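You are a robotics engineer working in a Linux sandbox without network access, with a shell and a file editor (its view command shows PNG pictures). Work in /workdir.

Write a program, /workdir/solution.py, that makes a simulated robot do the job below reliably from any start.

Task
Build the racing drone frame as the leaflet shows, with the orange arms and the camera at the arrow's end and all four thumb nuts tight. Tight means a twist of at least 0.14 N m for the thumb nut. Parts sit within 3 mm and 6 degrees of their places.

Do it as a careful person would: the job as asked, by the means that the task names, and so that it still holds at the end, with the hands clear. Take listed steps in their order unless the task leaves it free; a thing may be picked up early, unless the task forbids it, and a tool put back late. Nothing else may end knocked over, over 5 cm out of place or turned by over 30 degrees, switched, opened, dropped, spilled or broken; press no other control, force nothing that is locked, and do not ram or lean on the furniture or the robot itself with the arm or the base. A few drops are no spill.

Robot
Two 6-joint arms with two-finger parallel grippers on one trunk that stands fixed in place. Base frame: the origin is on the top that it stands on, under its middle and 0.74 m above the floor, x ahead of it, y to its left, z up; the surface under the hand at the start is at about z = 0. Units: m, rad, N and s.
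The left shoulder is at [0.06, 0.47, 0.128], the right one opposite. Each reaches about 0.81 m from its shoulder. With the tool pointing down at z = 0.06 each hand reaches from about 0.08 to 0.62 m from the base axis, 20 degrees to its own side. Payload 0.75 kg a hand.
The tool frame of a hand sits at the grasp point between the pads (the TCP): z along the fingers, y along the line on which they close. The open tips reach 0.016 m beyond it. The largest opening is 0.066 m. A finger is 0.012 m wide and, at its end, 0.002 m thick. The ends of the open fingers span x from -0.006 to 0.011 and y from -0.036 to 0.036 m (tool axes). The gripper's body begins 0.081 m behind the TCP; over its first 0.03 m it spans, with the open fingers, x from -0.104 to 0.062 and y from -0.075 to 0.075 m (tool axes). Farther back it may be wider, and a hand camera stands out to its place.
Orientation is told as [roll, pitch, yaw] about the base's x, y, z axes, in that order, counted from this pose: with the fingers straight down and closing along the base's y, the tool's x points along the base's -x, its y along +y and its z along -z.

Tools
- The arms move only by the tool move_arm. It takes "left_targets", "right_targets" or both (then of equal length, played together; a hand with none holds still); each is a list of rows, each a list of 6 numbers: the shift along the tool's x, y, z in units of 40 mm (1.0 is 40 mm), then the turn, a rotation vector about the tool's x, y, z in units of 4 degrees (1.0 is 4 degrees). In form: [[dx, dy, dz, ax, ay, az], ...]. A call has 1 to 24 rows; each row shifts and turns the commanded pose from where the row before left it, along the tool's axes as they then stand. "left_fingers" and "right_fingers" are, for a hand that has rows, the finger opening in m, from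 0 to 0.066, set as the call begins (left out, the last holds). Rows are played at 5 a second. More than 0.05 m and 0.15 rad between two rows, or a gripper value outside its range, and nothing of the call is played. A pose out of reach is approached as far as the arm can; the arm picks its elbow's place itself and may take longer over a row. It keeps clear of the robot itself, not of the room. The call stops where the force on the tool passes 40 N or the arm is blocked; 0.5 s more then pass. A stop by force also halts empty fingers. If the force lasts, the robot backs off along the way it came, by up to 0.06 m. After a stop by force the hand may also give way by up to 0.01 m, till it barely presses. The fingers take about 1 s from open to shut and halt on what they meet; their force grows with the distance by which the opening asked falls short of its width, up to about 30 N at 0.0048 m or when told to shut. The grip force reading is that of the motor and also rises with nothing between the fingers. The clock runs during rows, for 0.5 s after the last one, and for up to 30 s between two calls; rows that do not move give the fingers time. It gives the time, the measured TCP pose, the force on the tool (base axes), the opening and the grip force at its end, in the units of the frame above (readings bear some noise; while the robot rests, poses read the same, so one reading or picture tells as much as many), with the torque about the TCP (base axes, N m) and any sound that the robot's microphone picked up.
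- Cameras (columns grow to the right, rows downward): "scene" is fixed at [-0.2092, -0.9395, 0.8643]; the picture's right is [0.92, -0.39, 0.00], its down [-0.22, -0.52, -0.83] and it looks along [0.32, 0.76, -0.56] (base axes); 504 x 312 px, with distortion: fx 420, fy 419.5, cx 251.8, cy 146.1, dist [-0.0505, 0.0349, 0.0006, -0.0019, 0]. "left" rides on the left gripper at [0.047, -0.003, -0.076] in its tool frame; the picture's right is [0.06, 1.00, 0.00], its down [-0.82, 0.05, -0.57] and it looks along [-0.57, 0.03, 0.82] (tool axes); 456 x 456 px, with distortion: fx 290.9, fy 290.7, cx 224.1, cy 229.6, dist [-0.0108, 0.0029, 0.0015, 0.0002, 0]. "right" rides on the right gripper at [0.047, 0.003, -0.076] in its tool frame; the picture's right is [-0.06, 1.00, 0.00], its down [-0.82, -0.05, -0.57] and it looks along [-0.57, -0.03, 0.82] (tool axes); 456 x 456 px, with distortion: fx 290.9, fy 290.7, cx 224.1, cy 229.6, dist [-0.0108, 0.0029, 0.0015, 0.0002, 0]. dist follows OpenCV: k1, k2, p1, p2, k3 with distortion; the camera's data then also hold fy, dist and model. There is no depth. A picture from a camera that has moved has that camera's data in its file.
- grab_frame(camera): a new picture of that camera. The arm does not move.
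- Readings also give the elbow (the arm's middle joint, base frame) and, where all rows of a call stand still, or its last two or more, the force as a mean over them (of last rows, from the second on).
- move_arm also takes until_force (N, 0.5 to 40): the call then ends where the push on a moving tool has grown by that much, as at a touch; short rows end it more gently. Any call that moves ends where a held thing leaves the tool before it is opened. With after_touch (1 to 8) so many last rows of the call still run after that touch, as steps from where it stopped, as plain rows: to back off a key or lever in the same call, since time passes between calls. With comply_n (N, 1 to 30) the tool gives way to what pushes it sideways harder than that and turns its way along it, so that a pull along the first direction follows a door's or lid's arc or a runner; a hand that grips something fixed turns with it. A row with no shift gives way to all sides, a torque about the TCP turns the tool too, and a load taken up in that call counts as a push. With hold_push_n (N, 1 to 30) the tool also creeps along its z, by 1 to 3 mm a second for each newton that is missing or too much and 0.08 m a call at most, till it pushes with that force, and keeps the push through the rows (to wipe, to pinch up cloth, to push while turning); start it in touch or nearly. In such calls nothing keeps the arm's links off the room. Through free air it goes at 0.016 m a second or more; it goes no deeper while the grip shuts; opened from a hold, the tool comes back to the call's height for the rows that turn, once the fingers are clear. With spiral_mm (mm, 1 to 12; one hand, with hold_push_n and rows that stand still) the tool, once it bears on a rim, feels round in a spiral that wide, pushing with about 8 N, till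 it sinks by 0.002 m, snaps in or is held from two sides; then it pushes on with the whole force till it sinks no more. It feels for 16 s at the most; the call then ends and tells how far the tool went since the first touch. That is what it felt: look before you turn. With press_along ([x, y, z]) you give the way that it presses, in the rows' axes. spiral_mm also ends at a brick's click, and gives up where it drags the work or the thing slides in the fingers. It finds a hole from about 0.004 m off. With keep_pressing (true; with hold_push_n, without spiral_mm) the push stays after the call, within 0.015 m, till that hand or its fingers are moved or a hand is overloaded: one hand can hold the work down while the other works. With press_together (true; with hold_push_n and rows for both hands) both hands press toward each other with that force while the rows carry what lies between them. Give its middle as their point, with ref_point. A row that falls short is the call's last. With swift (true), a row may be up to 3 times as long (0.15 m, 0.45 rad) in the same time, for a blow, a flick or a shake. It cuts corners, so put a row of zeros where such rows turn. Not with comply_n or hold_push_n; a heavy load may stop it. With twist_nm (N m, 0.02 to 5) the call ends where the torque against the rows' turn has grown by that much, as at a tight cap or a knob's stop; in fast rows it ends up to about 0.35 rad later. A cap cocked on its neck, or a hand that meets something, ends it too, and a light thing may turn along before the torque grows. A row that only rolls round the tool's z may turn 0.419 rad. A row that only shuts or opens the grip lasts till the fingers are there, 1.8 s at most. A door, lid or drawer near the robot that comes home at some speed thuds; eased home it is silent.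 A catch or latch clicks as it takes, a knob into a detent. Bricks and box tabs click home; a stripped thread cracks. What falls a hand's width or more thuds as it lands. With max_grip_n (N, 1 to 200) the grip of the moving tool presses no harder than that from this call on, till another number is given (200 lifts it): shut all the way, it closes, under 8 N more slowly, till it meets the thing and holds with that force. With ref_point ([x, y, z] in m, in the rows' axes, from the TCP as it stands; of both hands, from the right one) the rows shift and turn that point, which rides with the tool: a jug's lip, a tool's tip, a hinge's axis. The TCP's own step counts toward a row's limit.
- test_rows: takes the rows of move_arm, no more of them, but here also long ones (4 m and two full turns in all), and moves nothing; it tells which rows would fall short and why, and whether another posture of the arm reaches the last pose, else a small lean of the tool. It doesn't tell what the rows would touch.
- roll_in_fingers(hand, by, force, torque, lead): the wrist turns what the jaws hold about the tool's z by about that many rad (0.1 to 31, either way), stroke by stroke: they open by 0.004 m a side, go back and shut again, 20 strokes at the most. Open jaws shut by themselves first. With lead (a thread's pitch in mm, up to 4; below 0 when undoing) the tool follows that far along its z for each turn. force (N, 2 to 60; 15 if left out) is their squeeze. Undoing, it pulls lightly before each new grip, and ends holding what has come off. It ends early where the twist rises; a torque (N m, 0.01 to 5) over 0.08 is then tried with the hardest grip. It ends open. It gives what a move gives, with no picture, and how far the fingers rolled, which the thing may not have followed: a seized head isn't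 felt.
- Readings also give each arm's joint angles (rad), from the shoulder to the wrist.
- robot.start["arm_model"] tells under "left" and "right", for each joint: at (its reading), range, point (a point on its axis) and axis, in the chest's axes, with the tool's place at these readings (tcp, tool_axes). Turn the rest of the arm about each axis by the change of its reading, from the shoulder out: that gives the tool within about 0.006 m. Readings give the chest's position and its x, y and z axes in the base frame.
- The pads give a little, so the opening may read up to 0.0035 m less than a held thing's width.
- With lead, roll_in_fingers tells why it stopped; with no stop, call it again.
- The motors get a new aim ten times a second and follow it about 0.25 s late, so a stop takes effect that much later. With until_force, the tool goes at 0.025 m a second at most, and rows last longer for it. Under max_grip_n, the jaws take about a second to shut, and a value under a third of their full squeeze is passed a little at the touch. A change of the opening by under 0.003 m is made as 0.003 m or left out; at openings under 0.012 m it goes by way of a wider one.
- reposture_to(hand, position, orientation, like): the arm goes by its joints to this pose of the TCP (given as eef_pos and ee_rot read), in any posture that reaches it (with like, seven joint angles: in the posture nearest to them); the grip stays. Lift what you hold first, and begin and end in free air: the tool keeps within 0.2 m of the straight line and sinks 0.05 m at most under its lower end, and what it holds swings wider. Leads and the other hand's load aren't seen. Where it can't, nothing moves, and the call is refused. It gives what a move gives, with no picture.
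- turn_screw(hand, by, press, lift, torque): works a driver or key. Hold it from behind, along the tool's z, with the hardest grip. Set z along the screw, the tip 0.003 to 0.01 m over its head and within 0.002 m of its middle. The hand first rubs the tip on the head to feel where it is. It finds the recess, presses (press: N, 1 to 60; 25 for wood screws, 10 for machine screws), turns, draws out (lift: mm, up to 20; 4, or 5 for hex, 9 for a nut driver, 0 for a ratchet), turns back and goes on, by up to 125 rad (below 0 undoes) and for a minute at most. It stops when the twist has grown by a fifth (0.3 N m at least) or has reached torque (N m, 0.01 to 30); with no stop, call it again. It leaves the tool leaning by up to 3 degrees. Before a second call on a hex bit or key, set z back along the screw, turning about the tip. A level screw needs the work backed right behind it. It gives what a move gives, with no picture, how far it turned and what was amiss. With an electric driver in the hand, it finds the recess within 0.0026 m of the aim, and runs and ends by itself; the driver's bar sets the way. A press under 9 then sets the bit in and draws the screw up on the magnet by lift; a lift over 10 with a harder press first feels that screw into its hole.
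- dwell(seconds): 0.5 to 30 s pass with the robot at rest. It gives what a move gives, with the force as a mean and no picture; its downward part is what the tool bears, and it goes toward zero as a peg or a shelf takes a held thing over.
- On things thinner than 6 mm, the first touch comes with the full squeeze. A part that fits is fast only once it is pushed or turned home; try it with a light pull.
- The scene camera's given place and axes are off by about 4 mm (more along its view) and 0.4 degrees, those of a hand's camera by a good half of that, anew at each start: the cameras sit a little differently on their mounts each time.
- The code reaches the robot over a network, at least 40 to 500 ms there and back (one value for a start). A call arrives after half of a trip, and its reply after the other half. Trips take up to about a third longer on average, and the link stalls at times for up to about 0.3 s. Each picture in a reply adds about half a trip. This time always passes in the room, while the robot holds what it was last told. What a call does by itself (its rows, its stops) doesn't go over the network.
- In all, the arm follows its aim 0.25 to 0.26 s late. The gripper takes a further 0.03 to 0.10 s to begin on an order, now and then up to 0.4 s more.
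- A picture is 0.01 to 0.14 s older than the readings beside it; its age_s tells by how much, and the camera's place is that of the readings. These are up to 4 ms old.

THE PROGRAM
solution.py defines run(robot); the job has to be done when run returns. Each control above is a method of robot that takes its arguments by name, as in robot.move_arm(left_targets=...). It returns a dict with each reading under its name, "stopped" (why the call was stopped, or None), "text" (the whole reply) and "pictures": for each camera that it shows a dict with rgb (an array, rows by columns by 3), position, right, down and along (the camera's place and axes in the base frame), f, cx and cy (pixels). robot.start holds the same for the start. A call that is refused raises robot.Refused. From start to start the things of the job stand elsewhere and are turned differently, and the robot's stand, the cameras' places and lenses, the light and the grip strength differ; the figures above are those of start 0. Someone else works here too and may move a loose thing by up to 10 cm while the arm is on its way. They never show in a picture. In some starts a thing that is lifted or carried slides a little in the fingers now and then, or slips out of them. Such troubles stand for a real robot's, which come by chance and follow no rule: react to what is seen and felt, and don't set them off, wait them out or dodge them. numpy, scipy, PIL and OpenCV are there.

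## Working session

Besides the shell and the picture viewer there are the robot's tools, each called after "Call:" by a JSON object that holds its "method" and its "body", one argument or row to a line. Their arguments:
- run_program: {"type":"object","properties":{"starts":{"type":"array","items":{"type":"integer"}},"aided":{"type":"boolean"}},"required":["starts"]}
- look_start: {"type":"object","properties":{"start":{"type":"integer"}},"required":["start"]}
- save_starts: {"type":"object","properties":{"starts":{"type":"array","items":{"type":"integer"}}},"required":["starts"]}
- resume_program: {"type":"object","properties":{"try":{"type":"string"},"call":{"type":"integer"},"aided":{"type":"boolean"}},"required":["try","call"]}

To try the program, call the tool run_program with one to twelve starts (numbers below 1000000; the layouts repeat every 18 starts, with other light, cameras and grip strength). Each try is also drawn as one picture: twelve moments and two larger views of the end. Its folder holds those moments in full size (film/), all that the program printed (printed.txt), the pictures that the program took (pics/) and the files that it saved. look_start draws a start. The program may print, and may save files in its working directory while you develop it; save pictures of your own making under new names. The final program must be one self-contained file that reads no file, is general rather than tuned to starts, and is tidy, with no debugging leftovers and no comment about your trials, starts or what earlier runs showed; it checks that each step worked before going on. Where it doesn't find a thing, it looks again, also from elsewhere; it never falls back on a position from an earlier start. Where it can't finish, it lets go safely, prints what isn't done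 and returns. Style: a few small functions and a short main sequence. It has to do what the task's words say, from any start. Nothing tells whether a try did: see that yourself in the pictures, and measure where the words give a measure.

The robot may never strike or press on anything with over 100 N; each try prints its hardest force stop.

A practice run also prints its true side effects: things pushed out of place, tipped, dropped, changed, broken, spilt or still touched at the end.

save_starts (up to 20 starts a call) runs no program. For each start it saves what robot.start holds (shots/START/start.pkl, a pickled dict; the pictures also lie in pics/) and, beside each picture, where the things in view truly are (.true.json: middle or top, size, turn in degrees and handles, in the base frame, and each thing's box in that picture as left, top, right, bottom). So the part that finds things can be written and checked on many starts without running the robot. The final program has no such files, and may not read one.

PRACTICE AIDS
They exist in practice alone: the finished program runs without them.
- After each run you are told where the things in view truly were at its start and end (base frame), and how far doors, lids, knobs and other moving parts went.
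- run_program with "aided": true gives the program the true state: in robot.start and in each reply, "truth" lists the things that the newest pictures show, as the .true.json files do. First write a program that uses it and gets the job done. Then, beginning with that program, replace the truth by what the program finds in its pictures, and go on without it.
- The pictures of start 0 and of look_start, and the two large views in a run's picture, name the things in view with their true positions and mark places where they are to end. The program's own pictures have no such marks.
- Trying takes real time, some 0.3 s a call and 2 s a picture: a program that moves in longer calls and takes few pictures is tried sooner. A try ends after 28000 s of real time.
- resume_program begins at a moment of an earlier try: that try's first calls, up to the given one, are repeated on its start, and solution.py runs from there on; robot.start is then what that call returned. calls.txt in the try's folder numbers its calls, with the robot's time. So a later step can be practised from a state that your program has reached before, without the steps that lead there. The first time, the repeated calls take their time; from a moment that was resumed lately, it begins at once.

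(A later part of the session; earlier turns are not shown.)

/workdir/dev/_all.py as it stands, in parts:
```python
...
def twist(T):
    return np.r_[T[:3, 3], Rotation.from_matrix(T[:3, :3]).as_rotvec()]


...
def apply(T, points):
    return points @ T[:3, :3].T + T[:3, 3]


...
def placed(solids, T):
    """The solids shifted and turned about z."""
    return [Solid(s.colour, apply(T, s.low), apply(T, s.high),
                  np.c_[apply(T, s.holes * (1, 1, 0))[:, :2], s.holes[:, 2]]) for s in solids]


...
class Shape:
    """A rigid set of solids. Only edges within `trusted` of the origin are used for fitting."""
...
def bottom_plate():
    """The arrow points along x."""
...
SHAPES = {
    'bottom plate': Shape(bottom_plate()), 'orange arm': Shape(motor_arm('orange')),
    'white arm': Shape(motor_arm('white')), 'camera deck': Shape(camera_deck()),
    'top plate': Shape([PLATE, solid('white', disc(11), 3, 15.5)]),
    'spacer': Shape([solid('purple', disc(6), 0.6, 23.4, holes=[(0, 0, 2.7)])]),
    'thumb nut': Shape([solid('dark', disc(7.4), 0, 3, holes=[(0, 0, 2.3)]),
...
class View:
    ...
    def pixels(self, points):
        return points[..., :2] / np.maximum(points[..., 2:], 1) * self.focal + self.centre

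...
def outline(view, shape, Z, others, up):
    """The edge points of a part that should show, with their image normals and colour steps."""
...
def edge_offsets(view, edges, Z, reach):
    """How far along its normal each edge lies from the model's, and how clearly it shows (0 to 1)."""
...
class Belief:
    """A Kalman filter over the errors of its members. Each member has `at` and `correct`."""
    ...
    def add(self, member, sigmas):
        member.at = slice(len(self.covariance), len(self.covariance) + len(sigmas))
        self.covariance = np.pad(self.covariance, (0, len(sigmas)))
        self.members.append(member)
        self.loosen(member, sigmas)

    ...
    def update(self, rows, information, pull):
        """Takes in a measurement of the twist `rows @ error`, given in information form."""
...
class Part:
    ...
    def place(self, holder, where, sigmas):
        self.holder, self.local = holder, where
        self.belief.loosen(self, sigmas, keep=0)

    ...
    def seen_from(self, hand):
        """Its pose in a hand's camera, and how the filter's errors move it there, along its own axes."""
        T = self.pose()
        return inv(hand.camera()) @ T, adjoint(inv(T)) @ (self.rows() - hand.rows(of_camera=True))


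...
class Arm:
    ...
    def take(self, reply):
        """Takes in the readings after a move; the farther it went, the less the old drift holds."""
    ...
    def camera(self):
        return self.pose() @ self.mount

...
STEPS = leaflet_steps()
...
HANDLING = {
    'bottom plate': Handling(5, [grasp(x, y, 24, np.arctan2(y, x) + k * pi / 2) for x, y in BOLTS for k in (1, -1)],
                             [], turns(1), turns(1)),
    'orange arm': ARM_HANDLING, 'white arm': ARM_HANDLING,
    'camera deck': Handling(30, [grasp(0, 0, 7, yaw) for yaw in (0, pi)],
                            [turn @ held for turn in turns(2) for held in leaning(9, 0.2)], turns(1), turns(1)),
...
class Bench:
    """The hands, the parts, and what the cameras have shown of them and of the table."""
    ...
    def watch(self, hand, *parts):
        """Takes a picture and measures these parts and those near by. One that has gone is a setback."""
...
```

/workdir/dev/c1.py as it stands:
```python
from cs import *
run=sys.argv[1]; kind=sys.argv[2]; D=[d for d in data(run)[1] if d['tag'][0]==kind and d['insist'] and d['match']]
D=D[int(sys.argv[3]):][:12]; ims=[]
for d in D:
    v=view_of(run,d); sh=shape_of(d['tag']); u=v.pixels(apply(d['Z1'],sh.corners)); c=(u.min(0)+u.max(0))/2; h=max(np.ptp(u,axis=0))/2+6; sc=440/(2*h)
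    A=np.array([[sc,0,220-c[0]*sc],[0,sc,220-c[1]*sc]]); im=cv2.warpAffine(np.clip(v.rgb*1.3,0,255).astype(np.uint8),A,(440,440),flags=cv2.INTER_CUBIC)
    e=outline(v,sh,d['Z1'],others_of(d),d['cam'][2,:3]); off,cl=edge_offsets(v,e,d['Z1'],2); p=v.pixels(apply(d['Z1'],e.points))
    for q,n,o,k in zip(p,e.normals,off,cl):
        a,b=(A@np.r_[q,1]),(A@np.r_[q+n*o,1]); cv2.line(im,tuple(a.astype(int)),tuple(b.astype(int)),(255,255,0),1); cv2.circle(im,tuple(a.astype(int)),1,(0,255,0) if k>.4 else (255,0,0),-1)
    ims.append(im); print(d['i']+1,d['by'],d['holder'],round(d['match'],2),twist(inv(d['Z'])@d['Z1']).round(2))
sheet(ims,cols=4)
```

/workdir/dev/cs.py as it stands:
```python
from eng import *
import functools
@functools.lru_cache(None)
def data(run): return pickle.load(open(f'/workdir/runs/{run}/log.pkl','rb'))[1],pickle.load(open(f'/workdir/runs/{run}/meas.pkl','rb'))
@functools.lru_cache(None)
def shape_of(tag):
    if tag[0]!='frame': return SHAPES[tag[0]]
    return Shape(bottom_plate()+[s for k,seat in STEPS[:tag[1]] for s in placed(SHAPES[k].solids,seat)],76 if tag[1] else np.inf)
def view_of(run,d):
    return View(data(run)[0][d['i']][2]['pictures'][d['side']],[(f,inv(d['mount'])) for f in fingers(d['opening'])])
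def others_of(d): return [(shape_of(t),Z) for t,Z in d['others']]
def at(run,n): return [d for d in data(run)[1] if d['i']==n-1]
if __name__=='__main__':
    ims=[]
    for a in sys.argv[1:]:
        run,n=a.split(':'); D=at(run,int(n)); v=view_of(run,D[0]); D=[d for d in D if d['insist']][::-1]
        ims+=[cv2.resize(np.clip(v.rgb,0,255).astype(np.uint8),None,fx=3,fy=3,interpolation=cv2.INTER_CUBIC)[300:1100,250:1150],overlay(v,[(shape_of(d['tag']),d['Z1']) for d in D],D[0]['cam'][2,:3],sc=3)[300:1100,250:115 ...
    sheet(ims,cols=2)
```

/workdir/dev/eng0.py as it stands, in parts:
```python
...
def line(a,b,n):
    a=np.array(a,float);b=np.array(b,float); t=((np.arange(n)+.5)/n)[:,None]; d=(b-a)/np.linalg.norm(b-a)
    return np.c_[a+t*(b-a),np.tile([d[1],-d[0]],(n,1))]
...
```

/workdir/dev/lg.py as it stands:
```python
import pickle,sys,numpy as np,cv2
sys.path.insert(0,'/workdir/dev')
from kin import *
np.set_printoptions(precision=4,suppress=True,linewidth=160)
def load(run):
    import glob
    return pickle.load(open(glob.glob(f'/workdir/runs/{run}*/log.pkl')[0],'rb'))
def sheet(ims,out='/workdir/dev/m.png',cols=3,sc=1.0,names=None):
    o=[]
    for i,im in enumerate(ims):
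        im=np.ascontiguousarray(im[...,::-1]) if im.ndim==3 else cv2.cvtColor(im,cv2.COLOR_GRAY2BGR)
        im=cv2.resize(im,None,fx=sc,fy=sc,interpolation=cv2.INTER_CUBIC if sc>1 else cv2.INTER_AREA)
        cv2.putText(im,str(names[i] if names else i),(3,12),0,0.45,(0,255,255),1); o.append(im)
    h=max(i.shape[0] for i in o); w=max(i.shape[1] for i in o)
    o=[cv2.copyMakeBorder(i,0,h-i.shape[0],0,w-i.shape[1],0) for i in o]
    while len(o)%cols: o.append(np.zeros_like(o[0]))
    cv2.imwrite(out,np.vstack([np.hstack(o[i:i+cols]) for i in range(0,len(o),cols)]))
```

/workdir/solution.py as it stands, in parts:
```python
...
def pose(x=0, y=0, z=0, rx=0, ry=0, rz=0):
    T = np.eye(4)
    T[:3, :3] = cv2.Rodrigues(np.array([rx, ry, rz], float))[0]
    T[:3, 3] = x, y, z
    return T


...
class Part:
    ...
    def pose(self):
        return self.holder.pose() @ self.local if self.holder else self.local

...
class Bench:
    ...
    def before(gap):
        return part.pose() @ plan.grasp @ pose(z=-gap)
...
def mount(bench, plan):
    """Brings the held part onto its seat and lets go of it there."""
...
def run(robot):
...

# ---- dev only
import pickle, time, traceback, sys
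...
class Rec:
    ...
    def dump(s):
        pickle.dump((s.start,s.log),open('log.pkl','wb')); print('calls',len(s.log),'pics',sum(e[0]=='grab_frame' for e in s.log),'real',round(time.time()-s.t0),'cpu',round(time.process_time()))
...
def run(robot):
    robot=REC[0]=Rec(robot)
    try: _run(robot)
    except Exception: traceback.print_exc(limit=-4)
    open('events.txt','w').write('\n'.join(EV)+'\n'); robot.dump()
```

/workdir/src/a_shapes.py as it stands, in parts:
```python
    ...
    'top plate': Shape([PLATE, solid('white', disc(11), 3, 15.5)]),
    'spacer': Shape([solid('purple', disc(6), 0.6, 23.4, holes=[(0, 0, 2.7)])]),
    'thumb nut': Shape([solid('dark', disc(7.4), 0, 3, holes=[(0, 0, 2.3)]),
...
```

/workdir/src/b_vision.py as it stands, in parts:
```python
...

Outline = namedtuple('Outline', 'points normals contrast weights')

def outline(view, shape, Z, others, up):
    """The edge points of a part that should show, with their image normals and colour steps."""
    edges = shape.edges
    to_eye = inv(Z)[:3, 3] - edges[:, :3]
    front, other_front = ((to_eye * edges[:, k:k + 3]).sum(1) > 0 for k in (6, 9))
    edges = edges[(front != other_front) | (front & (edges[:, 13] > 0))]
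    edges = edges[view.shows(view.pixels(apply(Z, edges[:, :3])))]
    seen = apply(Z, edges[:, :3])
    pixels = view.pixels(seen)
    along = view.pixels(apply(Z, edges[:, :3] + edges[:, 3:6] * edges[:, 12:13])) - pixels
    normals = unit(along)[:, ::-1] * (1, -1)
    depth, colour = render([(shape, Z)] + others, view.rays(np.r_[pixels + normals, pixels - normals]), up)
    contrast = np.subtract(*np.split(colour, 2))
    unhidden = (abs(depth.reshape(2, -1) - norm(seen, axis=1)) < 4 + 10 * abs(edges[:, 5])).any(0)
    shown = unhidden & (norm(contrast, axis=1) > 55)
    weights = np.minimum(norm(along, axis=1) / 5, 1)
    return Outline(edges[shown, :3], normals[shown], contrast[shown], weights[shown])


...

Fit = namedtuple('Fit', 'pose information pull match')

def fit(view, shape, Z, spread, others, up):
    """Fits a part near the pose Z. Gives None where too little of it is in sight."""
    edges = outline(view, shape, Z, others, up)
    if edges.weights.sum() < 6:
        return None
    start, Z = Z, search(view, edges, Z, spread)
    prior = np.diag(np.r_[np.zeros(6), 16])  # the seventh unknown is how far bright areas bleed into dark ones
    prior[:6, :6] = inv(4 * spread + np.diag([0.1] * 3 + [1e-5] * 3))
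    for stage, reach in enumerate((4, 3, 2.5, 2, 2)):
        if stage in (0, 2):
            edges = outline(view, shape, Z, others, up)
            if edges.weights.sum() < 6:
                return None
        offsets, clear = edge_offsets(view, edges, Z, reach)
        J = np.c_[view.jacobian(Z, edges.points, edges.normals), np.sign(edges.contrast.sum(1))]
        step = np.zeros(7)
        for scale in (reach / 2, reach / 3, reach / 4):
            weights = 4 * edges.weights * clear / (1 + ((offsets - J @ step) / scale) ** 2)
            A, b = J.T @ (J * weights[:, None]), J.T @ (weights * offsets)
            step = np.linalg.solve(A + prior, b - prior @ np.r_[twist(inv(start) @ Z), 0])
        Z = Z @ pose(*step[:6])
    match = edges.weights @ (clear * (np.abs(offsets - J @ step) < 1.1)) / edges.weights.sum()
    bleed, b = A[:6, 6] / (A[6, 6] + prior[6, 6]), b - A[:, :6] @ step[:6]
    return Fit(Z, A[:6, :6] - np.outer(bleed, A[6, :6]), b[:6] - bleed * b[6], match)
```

View /workdir/dev/m.png

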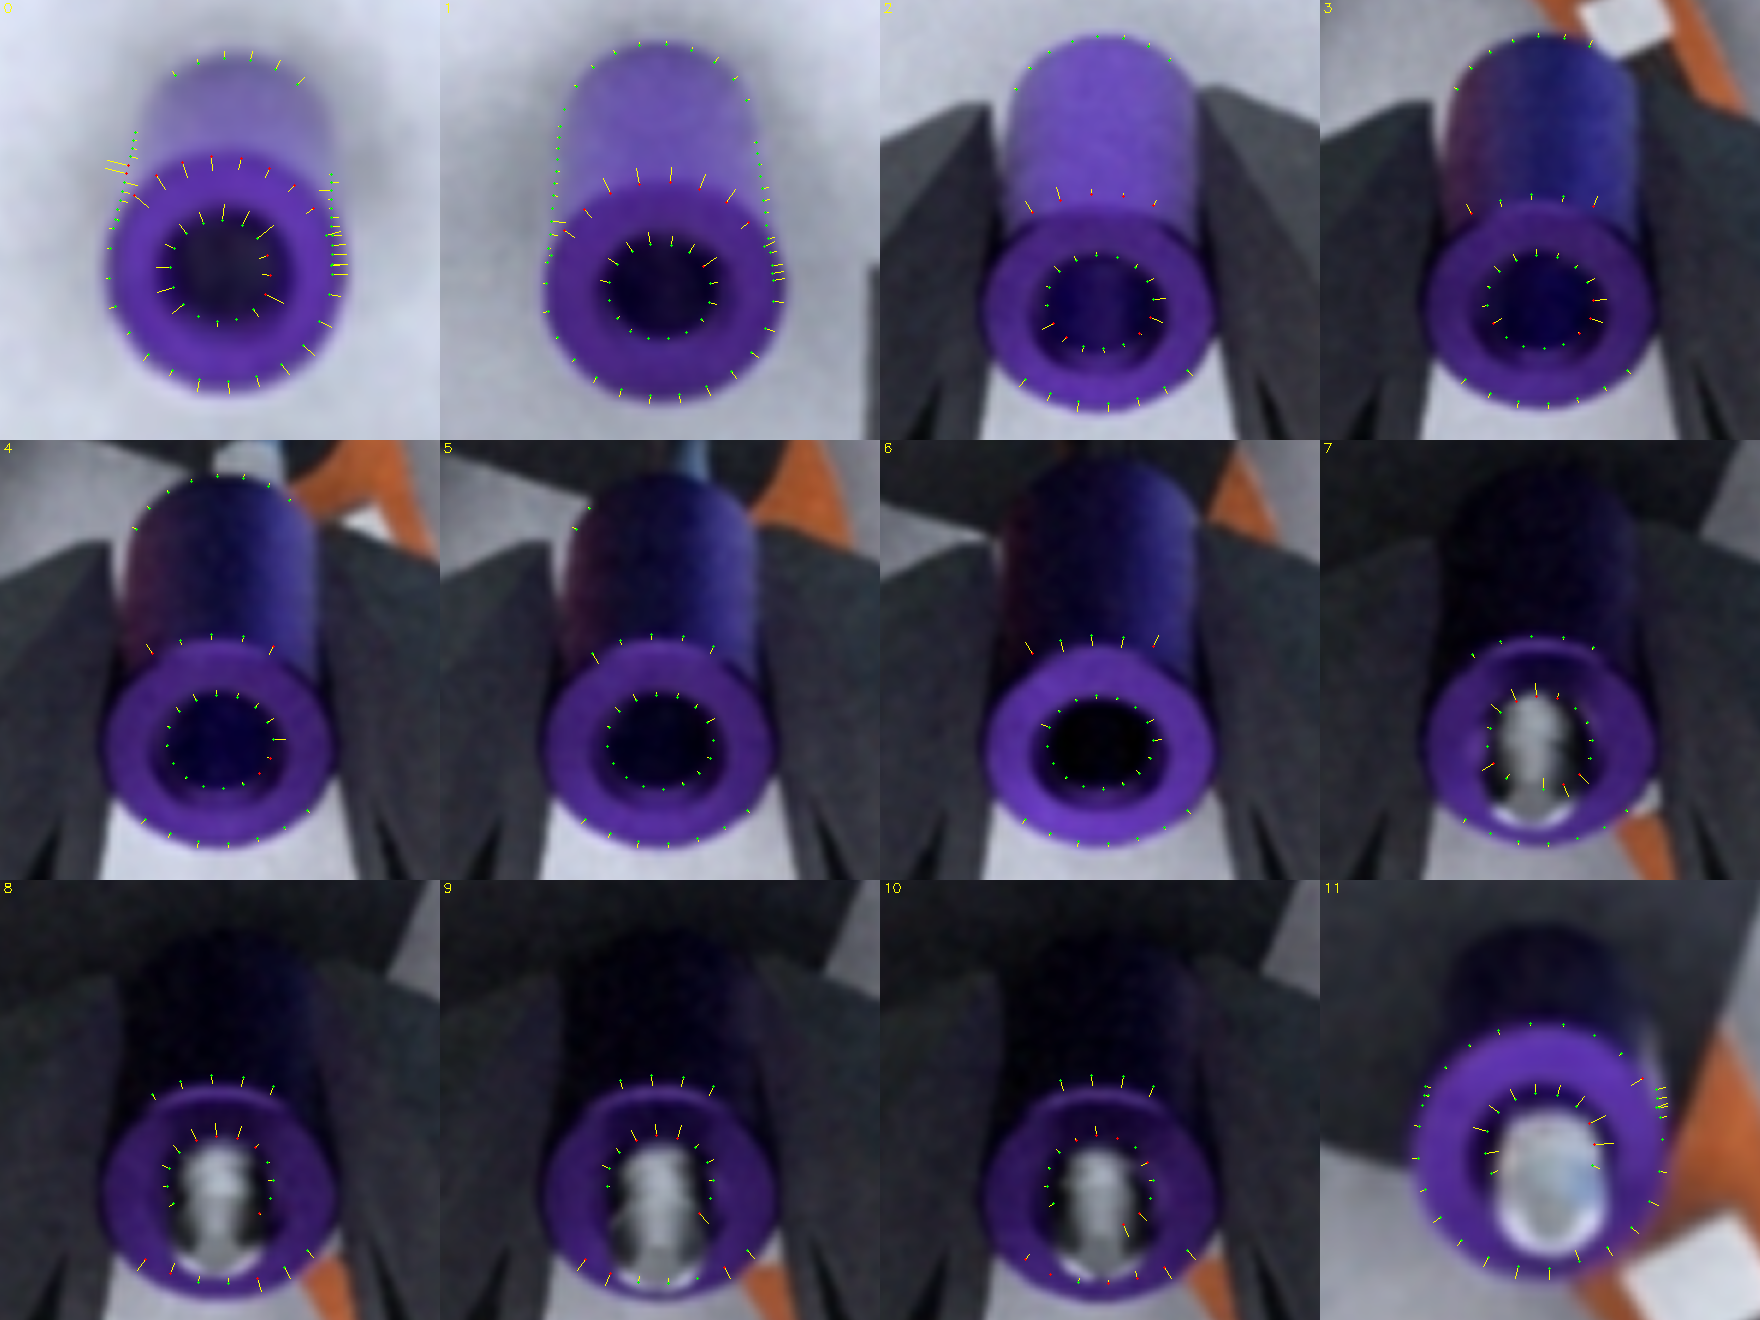

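```bash
cd /workdir/dev; export OMP_NUM_THREADS=1 OPENBLAS_NUM_THREADS=1; (python rp.py 019_start109 | tail -1 & python rp.py 019_start113 | tail -1; wait); python c1.py 019_start113 spacer 8
```

```text
551 551 948
1041 1041 1083
370 mount hand 0.77 [-0.33  0.06  0.57  0.    0.   -0.  ]
372 thread_on hand 0.87 [-0.13 -0.    0.33  0.   -0.   -0.  ]
375 thread_on hand 0.9 [-0.08 -0.02  0.17 -0.    0.   -0.  ]
382 thread_on hand 0.94 [-0.02 -0.01  0.06 -0.    0.   -0.  ]
384 press_home hand 0.59 [-0.02  0.    0.14 -0.   -0.   -0.  ]
391 let_go frame 0.75 [-0.62 -0.5   3.3  -0.   -0.04  0.  ]
397 pick frame 0.82 [-3.83 -2.71  1.33 -0.01  0.   -0.  ]
399 pick frame 0.83 [-1.54 -0.01  7.37 -0.02 -0.1   0.01]
405 pick hand 0.85 [-1.19 -0.15 -2.46  0.01  0.03 -0.  ]
407 put hand 0.93 [-0.13  0.12 -0.37  0.    0.01 -0.  ]
414 let_go None 0.9 [ 2.74 -0.51  3.09 -0.01 -0.01 -0.01]
416 pick None 0.85 [ 0.79  0.01  0.89 -0.   -0.   -0.  ]
```

View /workdir/dev/m.png

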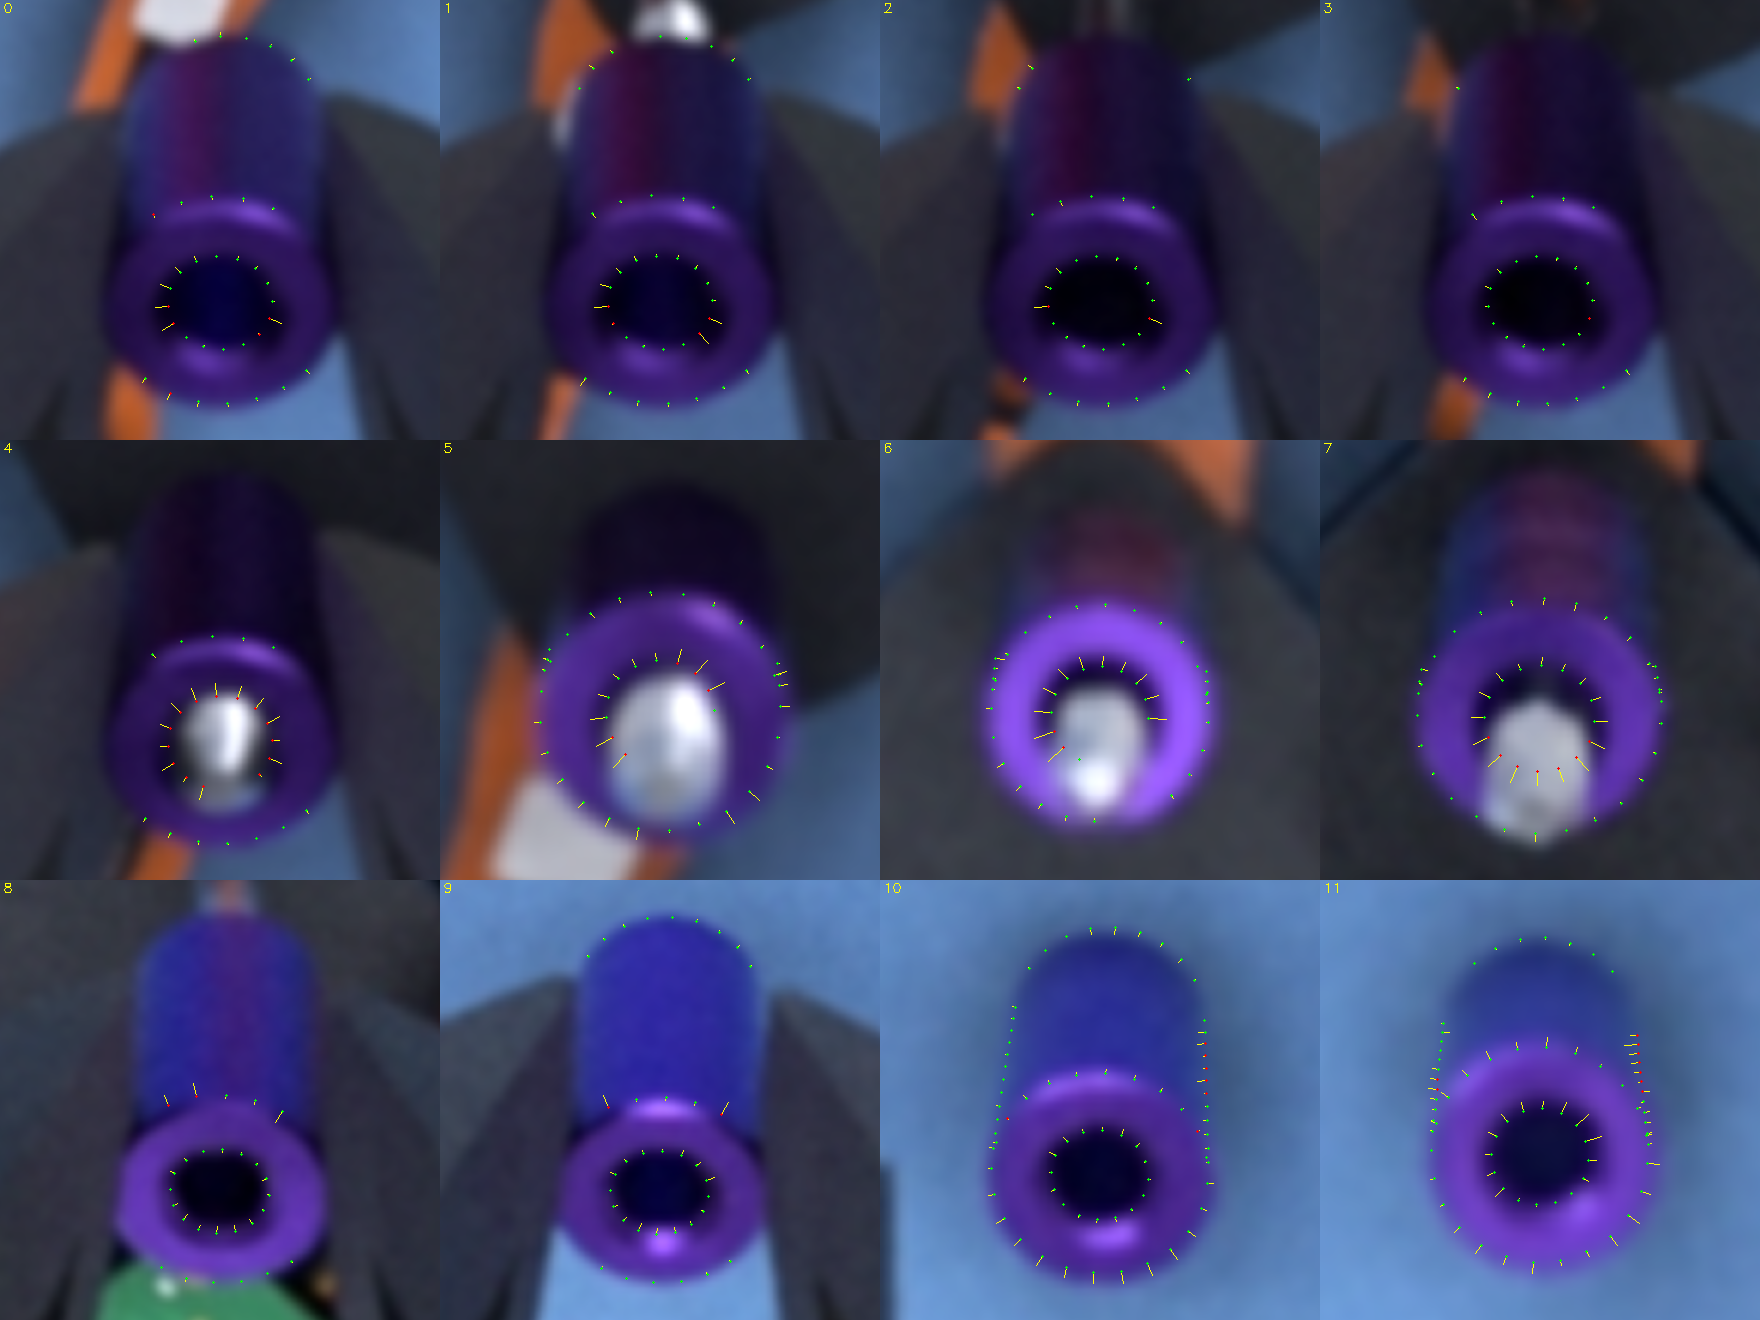

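```bash
cd /workdir/dev; export OMP_NUM_THREADS=1 OPENBLAS_NUM_THREADS=1; cat > trace.py <<'EOF'
# records the belief-level events of a run (exec'd after the program's source)
TR=[]; BENCH=[None]
def pid(x): return None if x is None else x.side if isinstance(x,Hand) else x.at.start
def snapshot(b):
    return dict(cov=b.belief.covariance.copy(),hands={h.side:(h.offset.copy(),h.drift.copy(),h.mount.copy(),h.joints.copy()) for h in b.hands},
                parts={pid(p):(pid(p.holder),p.local.copy(),p.quality) for p in b.parts})
def tr(*e):
    b=BENCH[0]
    if b: TR.append((NCALL(),[pid(p) for p in b.parts],*e))
def hook(owner,name,before=None,after=None):
    f=owner[name] if isinstance(owner,dict) else getattr(owner,name)
    def g(*a,**k):
        caller=sys._getframe(1).f_code.co_name; j=1
        while caller in ('g','loosen','<genexpr>','<lambda>'): j+=1; caller=sys._getframe(j).f_code.co_name
        if before: before(caller,*a,**k)
        r=f(*a,**k)
        if after: after(caller,r,*a,**k)
        return r
    owner.__setitem__(name,g) if isinstance(owner,dict) else setattr(owner,name,g)
def _scanned(c,r,b,*a,**k): BENCH[0]=b; tr('sync',snapshot(b))
hook(Bench,'scan',after=_scanned)
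hook(Arm,'take',after=lambda c,r,h,reply: tr('take',h.side))
hook(Hand,'view',after=lambda c,r,h: None)
hook(Bench,'watch',before=lambda c,b,h,*parts,**k: tr('watch',h.side,[pid(p) for p in parts],c,snapshot(b)))
hook(Belief,'loosen',before=lambda c,s,m,sig,*a,**k: c not in ('take','absorb','place','add') and tr('loosen',pid(m),np.array(sig),c))
hook(Part,'place',before=lambda c,p,holder,where,sig: c!='admit' and tr('place',pid(p),pid(holder),where.copy(),np.array(sig),c))
hook(globals(),'pick',before=lambda c,b,plan: tr('alias',pid(plan.part),plan.alias))
hook(globals(),'mount',before=lambda c,b,plan: tr('mount',pid(plan.part),inv(b.frame.pose())@plan.goal))
hook(globals(),'lower',after=lambda c,r,*a: tr('lower',pid(a[-2]),c,r))
hook(globals(),'turn_nut',after=lambda c,r,b,h,nut,*a,**k: tr('height',pid(nut),nut.local[2,3]))
EOF
cat > rp.py <<'EOF'
# exact replay of a run with its own code; dumps its trace
import sys,pickle,numpy as np,os
D='/workdir/runs/'+sys.argv[1]
exec(open(D+'/solution.py').read().split('# ---- dev only')[0])
st,L=pickle.load(open(D+'/log.pkl','rb'))
class Fake:
    class Refused(Exception): pass
    def __init__(s): s.start=st; s.i=0
    def __getattr__(s,name):
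        def f(**k):
            n,k0,r=L[s.i]; s.i+=1; assert n==name,(s.i,n,name); return r
        return f
F=Fake(); NCALL=lambda:F.i
exec(open('/workdir/dev/trace.py').read())
try: run(F)
except Exception as e: print('ended',repr(e))
pickle.dump(TR,open(D+'/trace.pkl','wb')); print(F.i,len(L),len(TR))
EOF
mv trace.py tracer.py; sed -i 's/trace.py/tracer.py/' rp.py
(for s in 109 112; do python rp.py 019_start$s | tail -1; done & for s in 117 113; do python rp.py 019_start$s | tail -1; done; wait)
```

```text
551 551 694
614 614 761
511 511 643
1041 1041 1311
```

```bash
cd /workdir/dev; export OMP_NUM_THREADS=1 OPENBLAS_NUM_THREADS=1; cat > ev.py <<'EOF'
# replays a run's trace with the present vision and filter code
from eng import *
import eng,functools,collections
G=eng.__dict__
@functools.lru_cache(None)
def frame_shape(n): return G['frame_shape'](n) if 'frame_shape' in G else Shape(bottom_plate()+[s for k,seat in STEPS[:n] for s in placed(SHAPES[k].solids,seat)],76 if n else np.inf)
class Fake:
    def __init__(s,st): s.start=st
def replay(run,lo=0,hi=10**6,show=None,verbose=False):
    st,L=load(run); TR=pickle.load(open(f'/workdir/runs/{run}/trace.pkl','rb')); r=Fake(st); b=Bench(r)
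    O={p.at.start:p for p in b.parts}; O.update({h.side:h for h in b.hands}); O[None]=None; out=[]; seat=None; M={}; sur=[]
    _m,_l=Bench.measure,Belief.loosen
    def measure(s,hand,view,part,*a,**k): M[part]=m=_m(s,hand,view,part,*a,**k); M['view']=view; return m
    def loosen(s,m,*a,**k):
        if sys._getframe(1).f_code.co_name=='absorb': sur.append(m.kind)
        _l(s,m,*a,**k)
    Bench.measure,Belief.loosen=measure,loosen
    def sync(s):
        b.belief.covariance=s['cov'].copy()
        for k,v in s['hands'].items(): O[k].offset,O[k].drift,O[k].mount,O[k].joints=(x.copy() for x in v)
        for k,(h,local,q) in s['parts'].items(): O[k].holder,O[k].local,O[k].quality=O[h],local.copy(),q
    started=False
    for n,ids,what,*a in TR:
        if n>hi: break
        b.parts=[O[i] for i in ids]; b.frame.shape=frame_shape(len(STEPS)+1-len(ids))
        if what=='mount': seat=a[1]
        if what=='take': O[a[0]].take(L[n-1][2]); continue
        if not started:
            if n>=lo and what in('sync','watch'): sync(a[-1]); started=True
            else: continue
        if what=='sync': sync(a[0])
        elif what=='alias': O[a[0]].local=O[a[0]].local@a[1]
        elif what=='height': O[a[0]].local[2,3]=a[1]
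        elif what=='loosen': b.belief.loosen(O[a[0]],a[1])
        elif what=='place':
            p,h,where,sig,c=O[a[0]],O[a[1]],*a[2:]
            if c=='pick': y=where[1,3]; where=inv(h.pose())@p.pose(); where[1,3]=y
            p.place(h,where.copy(),sig)
        elif what=='lower':
            p=O[a[0]]; e=twist(inv(b.frame.pose()@seat)@p.pose()) if a[1]=='press_home' else np.r_[0,0,p.pose()[2,3]-HANDLING[p.kind].rests[0][2,3],0,0,0]
            out.append(dict(n=n,what='lower_'+a[1],kind=p.kind,e=e))
        elif what=='watch':
            h=O[a[0]]; parts=[O[i] for i in a[1]]; r.grab_frame=lambda camera: L[n][2]; M.clear(); sur.clear(); before={p:p.seen_from(h)[0] for p in parts}
            for p in parts: p.quality=p.quality or 1
            try: b.watch(h,*parts)
            except Setback: pass
            p=parts[-1]; p.quality=p.quality or 1
            e=twist(inv(b.frame.pose()@seat)@p.pose()) if b.frame in parts[:-1] and seat is not None else np.zeros(6)
            out.append(dict(n=n+1,what=a[2],kind=p.kind,held=p.holder is h,e=e,match=M.get(p),fmatch=M.get(b.frame) if b.frame in parts else None,sur=list(sur),moved=twist(inv(before[p])@p.seen_from(h)[0])))
            if verbose: o=out[-1]; print(n+1,a[2],p.kind,'e',e.round(2),'m %s %s'%(o['match'] and round(o['match'],2),o['fmatch'] and round(o['fmatch'],2)),'moved',o['moved'][:3].round(1),*sur)
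            if show: show(n+1,b,h,parts,M['view'])
    Bench.measure,Belief.loosen=_m,_l
    return out
def report(out):
    f=lambda v:'%5.1f±%.1f'%(np.mean(v),np.std(v)) if len(v) else '    -    '
    for k in SHAPES:
        g=lambda w:[o for o in out if o['kind']==k and o['what']==w]
        ph,lo,lp,lg=g('press_home'),g('lower_press_home'),g('lower_put'),[o for o in g('let_go') if o['e'].any()]
        up=[o for o in g('pick') if o['held'] and abs(o['moved'][2])<10]; ms=[o['match'] for o in out if o['kind']==k and o.get('match') is not None]; fm=[o['fmatch'] for o in out if o['kind']==k and o.get('fmatch') is not None]
        if ms: print('%-12s n%2d on bolt x%s y%s | contact z%s table%s | lift x%s z%s | after x%s y%s z%s | match %.2f/%.2f frame %.2f/%.2f sur %d'%(k,len(ph),f([o['e'][0] for o in ph]),f([o['e'][1] for o in ph]),f([o['e'][2] for o in lo]),f([o['e'][2] for o in lp]),
              f([o['moved'][0] for o in up]),f([o['moved'][2] for o in up]),*(f([o['e'][i] for o in lg]) for i in range(3)),np.mean(ms),min(ms),np.mean(fm or [0]),min(fm or [0]),sum(len(o.get('sur',[])) for o in out if o['kind']==k)))
def job(a):
    a=a.split(':'); return replay(a[0],*map(int,a[1:]))
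if __name__=='__main__':
    import multiprocessing as mp
    if sys.argv[1]=='-v': a=sys.argv[2].split(':'); report(replay(a[0],*map(int,a[1:]),verbose=True))
    else:
        with mp.Pool(2) as P: res=P.map(job,sys.argv[1:],1)
        pickle.dump(res,open('ev.pkl','wb')); report(sum(res,[]))
EOF
time python ev.py 019_start109:0:240 019_start112:0:252 019_start113:0:391 019_start117:0:289
```

```text
bottom plate n 0 on bolt x    -     y    -     | contact z    -     table -0.1±1.0 | lift x -0.0±0.1 z -0.3±0.5 | after x    -     y    -     z    -     | match 0.88/0.75 frame 0.88/0.75 sur 0
orange arm   n 8 on bolt x -0.1±0.5 y -0.3±0.5 | contact z -0.1±0.3 table -1.1±0.1 | lift x  0.2±0.6 z -1.3±0.7 | after x -0.2±0.4 y -0.2±0.4 z  0.3±0.4 | match 0.82/0.69 frame 0.91/0.82 sur 3
white arm    n 8 on bolt x -0.1±0.6 y  0.0±0.5 | contact z -0.8±0.9 table    -     | lift x  0.4±0.7 z -1.4±0.7 | after x -0.0±0.4 y -0.1±0.4 z -0.7±1.0 | match 0.80/0.56 frame 0.92/0.68 sur 4
camera deck  n 6 on bolt x -0.2±0.4 y -0.3±0.5 | contact z -1.1±0.9 table -1.0±0.5 | lift x -0.0±0.3 z -0.2±0.3 | after x  0.1±0.4 y  0.1±0.5 z -1.8±0.6 | match 0.88/0.72 frame 0.81/0.57 sur 2
top plate    n 0 on bolt x    -     y    -     | contact z    -     table -0.2±1.0 | lift x  0.5±0.0 z -0.2±0.3 | after x    -     y    -     z    -     | match 0.95/0.89 frame 0.00/0.00 sur 0
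spacer       n 5 on bolt x -1.9±0.4 y  0.5±0.5 | contact z  2.5±1.7 table  2.0±1.1 | lift x -0.8±0.5 z  2.4±1.0 | after x -0.5±0.1 y -0.1±0.4 z  3.5±0.3 | match 0.80/0.57 frame 0.78/0.68 sur 1
real	0m26.665s
user	0m47.205s
sys	0m2.137s
```

```bash
cd /workdir/dev; export OMP_NUM_THREADS=1 OPENBLAS_NUM_THREADS=1; A="019_start113:355:900 019_start117:237:450 019_start109:0:66"; python ev.py $A | grep spacer
sed -i "s/solid('purple', disc(6), 0.6, 23.4, holes=\[(0, 0, 2.7)\])/solid('purple', disc(6), 0.6, 23.4)/" ../src/a_shapes.py; python ev.py $A | grep spacer; python ev.py -v 019_start117:237:366 | cut -c1-150
```

```text
spacer       n34 on bolt x -2.6±2.3 y  0.3±0.8 | contact z  3.1±1.8 table  2.1±1.0 | lift x -0.7±0.6 z  0.9±1.5 | after x -0.5±0.4 y -0.1±0.2 z  3.5±1.6 | match 0.82/0.45 frame 0.70/0.39 sur 42
spacer       n34 on bolt x -2.4±1.2 y  0.2±0.6 | contact z  3.5±1.5 table  1.5±1.5 | lift x -0.9±0.8 z  0.7±1.5 | after x -0.5±0.5 y -0.1±0.2 z  4.2±1.9 | match 0.90/0.52 frame 0.70/0.26 sur 41
239 pick spacer e [0. 0. 0. 0. 0. 0.] m 0.76 None moved [0.2 1.  0.5]
241 pick spacer e [0. 0. 0. 0. 0. 0.] m 0.8 None moved [-1.2 -0.6  3.8]
249 pick spacer e [0. 0. 0. 0. 0. 0.] m 0.77 None moved [-0.6 -0.4  0.1]
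251 mount spacer e [-0.17  1.95 71.84 -0.01  0.03 -0.75] m 0.89 0.83 moved [-0.6 -0.4  1.8]
253 thread_on spacer e [-0.25 -1.47 43.5   0.01  0.01 -0.75] m 1.0 0.79 moved [-0.  -0.1  0.3]
256 thread_on spacer e [-1.34 -0.42 37.87  0.    0.02 -0.75] m 1.0 0.81 moved [-0.  -0.   0.1]
262 thread_on spacer e [-1.27  0.66 27.74 -0.    0.02 -0.75] m 0.91 0.74 moved [ 0.1  0.  -0.2]
264 press_home spacer e [-1.81  0.38  8.96 -0.    0.02 -0.74] m 1.0 0.74 moved [-0. -0.  0.]
270 press_home spacer e [-2.32  0.33  7.69 -0.    0.01 -0.73] m 1.0 0.77 moved [-0.1 -0.   0.4]
276 press_home spacer e [-2.26  1.    6.34  0.    0.01 -0.74] m 1.0 0.8 moved [-0.1 -0.   0.3]
282 press_home spacer e [-2.93  1.26  8.2   0.01  0.01 -0.74] m 1.0 0.85 moved [-0.1 -0.   0.3] bottom plate
289 let_go spacer e [-0.18  0.19  3.68 -0.   -0.03 -0.  ] m 0.96 0.79 moved [0.5 0.2 3.9]
293 pick spacer e [0. 0. 0. 0. 0. 0.] m 0.95 None moved [0.3 0.2 0.5]
295 pick spacer e [0. 0. 0. 0. 0. 0.] m 0.85 None moved [-0.4 -0.2  1.8]
303 pick spacer e [0. 0. 0. 0. 0. 0.] m 0.91 None moved [-0.8 -0.1 -0.6]
306 put spacer e [0. 0. 0. 0. 0. 0.] m 1.0 None moved [-0.9  0.2  0.6]
313 let_go spacer e [0. 0. 0. 0. 0. 0.] m 0.87 None moved [0.5 0.9 2.8]
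315 pick spacer e [0. 0. 0. 0. 0. 0.] m 0.84 None moved [-1.2  0.1 -0.1]
317 pick spacer e [0. 0. 0. 0. 0. 0.] m 0.87 None moved [-1.2  0.2  2.5]
322 pick spacer e [0. 0. 0. 0. 0. 0.] m 0.89 None moved [-1.5  0.6  1.5]
325 mount spacer e [-2.2   5.11 66.54  0.04  0.02  0.26] m 0.9 0.78 moved [-0.3  0.1  0.7]
327 thread_on spacer e [-0.95  1.8  46.33  0.02  0.01  0.26] m 0.79 0.8 moved [-0.  0.  0.]
330 thread_on spacer e [-1.3  -0.05 37.94  0.    0.01  0.26] m 0.9 0.76 moved [-0.1  0.   0.2]
338 thread_on spacer e [-1.72  1.05 26.5   0.    0.    0.26] m 0.96 0.68 moved [-0.   0.1  0.2]
340 press_home spacer e [-2.43  0.98  9.25  0.    0.    0.26] m 0.95 0.64 moved [-0.  0. -0.]
346 press_home spacer e [-2.95  0.63  6.87  0.   -0.    0.27] m 1.0 0.63 moved [-0.   0.   0.2] bottom plate
352 press_home spacer e [-3.08  0.91  7.31  0.    0.    0.26] m 0.83 0.63 moved [ 0.  -0.   0.1] bottom plate
358 press_home spacer e [-0.82  1.02  9.5   0.01 -0.07  0.27] m 0.87 0.61 moved [1.9 0.3 3.2] bottom plate spacer
365 let_go spacer e [-0.65 -0.05  4.01 -0.01 -0.04  0.  ] m 0.96 0.64 moved [-0.6 -1.2  4.8]
spacer       n 8 on bolt x -2.3±0.7 y  0.8±0.3 | contact z  3.5±0.8 table  3.4±0.0 | lift x -1.0±0.4 z  0.3±0.9 | after x -0.4±0.2 y  0.1±0.1 z  3.8±0
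```

```bash
cd /workdir/dev; export OMP_NUM_THREADS=1 OPENBLAS_NUM_THREADS=1; grep -h -o '"name": "spacer"[^}]*' ../shots/0/pics/*.true.json | head -2; python - <<'EOF'
import json,glob
seen=set()
for f in glob.glob('/workdir/shots/*/pics/*.true.json'):
    for t in json.load(open(f))['things']:
        k=(t['name'],tuple(t.get('size',[])))
        if k not in seen and t['name'] in('spacer','thumb nut','top plate','camera deck','bottom plate','motor arm'): seen.add(k); print(k)
EOF
A="019_start113:355:900 019_start117:237:450 019_start109:0:66"
for v in "6.2), 0.6, 23.4" "6.2), 0.6, 23.8" "6), 0.3, 24"; do sed -i "s/solid('purple', disc([^]]*)\])/solid('purple', disc($v)])/" ../src/a_shapes.py; grep -o "solid('purple.*" ../src/a_shapes.py; python ev.py $A | grep spacer; done
```

```text
"name": "spacer", "centre": [0.465, -0.285, 0.012], "size": [0.012, 0.012, 0.024], "yaw": -144.0, "tilt": 0, "foot_top_z": [0.0, 0.024]
"name": "spacer", "centre": [0.372, -0.208, 0.012], "size": [0.012, 0.012, 0.024], "yaw": 68.0, "tilt": 0, "foot_top_z": [0.0, 0.024]
('bottom plate', (0.084, 0.116, 0.05))
('motor arm', (0.122, 0.031, 0.045))
('camera deck', (0.084, 0.102, 0.022))
('top plate', (0.084, 0.084, 0.016))
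('spacer', (0.012, 0.012, 0.024))
('thumb nut', (0.019, 0.02, 0.013))
solid('purple', disc(6.2), 0.6, 23.4)]),
spacer       n34 on bolt x -1.4±1.4 y  0.1±1.0 | contact z  1.3±1.7 table -1.2±4.3 | lift x -0.4±0.6 z  0.2±1.1 | after x -0.2±0.3 y -0.1±0.3 z  2.2±0.6 | match 0.91/0.61 frame 0.71/0.39 sur 34
solid('purple', disc(6.2), 0.6, 23.8)]),
spacer       n34 on bolt x -1.2±1.4 y  0.3±0.8 | contact z  0.7±1.7 table -0.2±1.6 | lift x -0.2±0.5 z  0.0±1.1 | after x -0.2±0.3 y -0.2±0.2 z  2.0±0.6 | match 0.91/0.70 frame 0.70/0.37 sur 34
solid('purple', disc(6), 0.3, 24)]),
spacer       n34 on bolt x -1.7±1.5 y  0.2±0.6 | contact z  2.7±2.0 table  0.4±4.5 | lift x -0.6±0.7 z  0.5±1.4 | after x -0.5±0.5 y -0.1±0.2 z  3.6±1.5 | match 0.91/0.55 frame 0.71/0.38 sur 41
```

```bash
cd /workdir/dev; export OMP_NUM_THREADS=1 OPENBLAS_NUM_THREADS=1; python - <<'EOF'
import re
p='../src/b_vision.py'; s=open(p).read()
s=s.replace("Outline = namedtuple('Outline', 'points normals contrast weights')","Outline = namedtuple('Outline', 'points normals contrast outward weights')")
s=s.replace("""    return Outline(edges[shown, :3], normals[shown], contrast[shown], weights[shown])""",
"""    outward = np.tanh(np.subtract(*np.split(np.minimum(depth, 9000), 2)) / 3)
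    return Outline(*(column[shown] for column in (edges[:, :3], normals, contrast, outward, weights)))""")
s=s.replace("""    prior = np.diag(np.r_[np.zeros(6), 16])  # the seventh unknown is how far bright areas bleed into dark ones
""","""    prior = np.diag(np.r_[np.zeros(6), 16, INFL])  # two more unknowns: how far bright areas and the part itself swell
""")
s=s.replace("np.sign(edges.contrast.sum(1))]\n        step = np.zeros(7)","np.sign(edges.contrast.sum(1)), edges.outward]\n        step = np.zeros(8)")
s=s.replace("twist(inv(start) @ Z), 0])","twist(inv(start) @ Z), 0, 0])")
s=s.replace("""    bleed, b = A[:6, 6] / (A[6, 6] + prior[6, 6]), b - A[:, :6] @ step[:6]
    return Fit(Z, A[:6, :6] - np.outer(bleed, A[6, :6]), b[:6] - bleed * b[6], match)""",
"""    swell, b = A[:6, 6:] @ inv((A + prior)[6:, 6:]), b - A[:, :6] @ step[:6]
    return Fit(Z, A[:6, :6] - swell @ A[6:, :6], b[:6] - swell @ b[6:], match)""")
s=s.replace("Fit = namedtuple","import os\nINFL=float(os.environ.get('INFL',4))\nFit = namedtuple")
open(p,'w').write(s)
EOF
sed -i "s/solid('purple', disc([^]]*)\])/solid('purple', disc(6.2), 0.6, 23.8)])/" ../src/a_shapes.py
A="019_start109:0:240 019_start112:0:252 019_start113:0:900 019_start117:0:450"; for i in 1000 4; do INFL=$i python ev.py $A; done
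```

```text
bottom plate n 0 on bolt x    -     y    -     | contact z    -     table  0.1±0.8 | lift x -0.0±0.1 z -0.1±0.6 | after x    -     y    -     z    -     | match 0.88/0.74 frame 0.88/0.74 sur 0
orange arm   n 8 on bolt x -0.1±0.5 y -0.3±0.5 | contact z -0.1±0.3 table -1.0±0.1 | lift x  0.2±0.6 z -1.3±0.7 | after x -0.2±0.4 y -0.2±0.4 z  0.3±0.4 | match 0.82/0.69 frame 0.91/0.82 sur 3
white arm    n 8 on bolt x -0.1±0.6 y  0.0±0.5 | contact z -0.7±0.8 table    -     | lift x  0.4±0.6 z -1.4±0.7 | after x -0.0±0.4 y -0.1±0.4 z -0.6±0.9 | match 0.80/0.56 frame 0.93/0.68 sur 3
camera deck  n 6 on bolt x -0.2±0.4 y -0.3±0.5 | contact z -1.0±0.9 table -0.8±0.3 | lift x -0.1±0.3 z -0.1±0.3 | after x  0.1±0.4 y  0.1±0.5 z -1.8±0.6 | match 0.88/0.71 frame 0.81/0.58 sur 2
top plate    n 0 on bolt x    -     y    -     | contact z    -     table -0.2±1.1 | lift x  0.5±0.0 z -0.2±0.4 | after x    -     y    -     z    -     | match 0.95/0.89 frame 0.00/0.00 sur 0
spacer       n34 on bolt x -1.1±1.2 y  0.1±0.5 | contact z  1.0±1.5 table -0.2±1.6 | lift x -0.2±0.5 z  0.2±1.0 | after x -0.2±0.3 y -0.1±0.2 z  2.0±0.6 | match 0.91/0.66 frame 0.70/0.38 sur 36
bottom plate n 0 on bolt x    -     y    -     | contact z    -     table  0.4±0.9 | lift x  0.0±0.1 z  0.0±0.5 | after x    -     y    -     z    -     | match 0.87/0.73 frame 0.87/0.73 sur 0
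orange arm   n 8 on bolt x -0.1±0.4 y -0.3±0.5 | contact z -0.2±0.5 table -0.8±0.1 | lift x  0.2±0.5 z -1.3±0.7 | after x -0.2±0.3 y -0.2±0.4 z  0.3±0.4 | match 0.83/0.69 frame 0.91/0.82 sur 1
white arm    n 8 on bolt x -0.2±0.6 y -0.0±0.5 | contact z -0.1±1.1 table    -     | lift x  0.3±0.6 z -1.1±1.0 | after x -0.1±0.4 y -0.1±0.4 z -0.2±1.0 | match 0.80/0.60 frame 0.92/0.69 sur 4
camera deck  n 6 on bolt x -0.1±0.4 y -0.3±0.5 | contact z -0.9±0.9 table -0.9±0.4 | lift x -0.1±0.3 z  0.1±0.3 | after x  0.1±0.4 y  0.1±0.5 z -1.9±0.4 | match 0.88/0.74 frame 0.81/0.56 sur 2
top plate    n 0 on bolt x    -     y    -     | contact z    -     table  0.0±1.0 | lift x  0.4±0.0 z -0.2±0.3 | after x    -     y    -     z    -     | match 0.96/0.93 frame 0.00/0.00 sur 0
spacer       n34 on bolt x -1.2±1.2 y  0.1±0.7 | contact z  0.3±1.7 table -0.8±1.7 | lift x -0.1±0.5 z  0.3±0.6 | after x -0.0±0.3 y -0.1±0.3 z  0.4±0.2 | match 0.91/0.71 frame 0.71/0.38 sur 32
```

```bash
cd /workdir/dev; export OMP_NUM_THREADS=1 OPENBLAS_NUM_THREADS=1; cat > c2.py <<'EOF'
from ev import *
def ticks(v,items,up,box,sc,gain=1.3):
    x0,y0,x1,y1=box; A=np.array([[sc,0,-x0*sc],[0,sc,-y0*sc]],float); im=cv2.warpAffine(np.clip(v.rgb*gain,0,255).astype(np.uint8),A,(int((x1-x0)*sc),int((y1-y0)*sc)),flags=cv2.INTER_CUBIC)
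    for i,(sh,Z) in enumerate(items):
        e=outline(v,sh,Z,items[:i]+items[i+1:],up)
        if not len(e.points): continue
        off,cl=edge_offsets(v,e,Z,3); p=v.pixels(apply(Z,e.points))
        for q,n,o,k in zip(p,e.normals,off,cl):
            a,b=(A@np.r_[q,1]),(A@np.r_[q+n*o,1])
            if k>.3: cv2.line(im,tuple((a*16).astype(int)),tuple((b*16).astype(int)),(255,255,0),1,cv2.LINE_AA,4)
            cv2.circle(im,tuple((a*16).astype(int)),20,(0,255,0) if k>.4 and abs(o)<1 else (255,0,0),-1,cv2.LINE_AA,4)
    return im
if __name__=='__main__':
    ims=[]
    for a in sys.argv[1:]:
        run,lo,ns=a.split(':'); ns=list(map(int,ns.split(',')))
        def show(n,b,h,parts,v):
            if n in ns: ims.append(ticks(v,[(p.shape,p.seen_from(h)[0]) for p in parts],h.camera()[2,:3],(50,0,410,310),2.6))
        for o in replay(run,int(lo),max(ns),show):
            if o['n'] in ns: print(o['n'],o['what'],o['e'].round(2),o.get('match'),o.get('fmatch'))
    sheet(ims,cols=2)
EOF
python c2.py 019_start117:237:256,264,330,340
```

```text
256 thread_on [ 0.22 -0.5  34.05  0.    0.03 -0.32] 0.9212239913768087 0.8161882115215195
264 press_home [-0.73  0.43  5.99 -0.    0.04 -0.32] 1.0 0.686802392130419
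330 thread_on [ 0.25 -0.21 34.65  0.    0.01 -0.09] 0.8603177356977106 0.7565407481935716
340 press_home [-0.95  0.89  6.05  0.01  0.01 -0.09] 0.9697409307770131 0.6218520967890284
```

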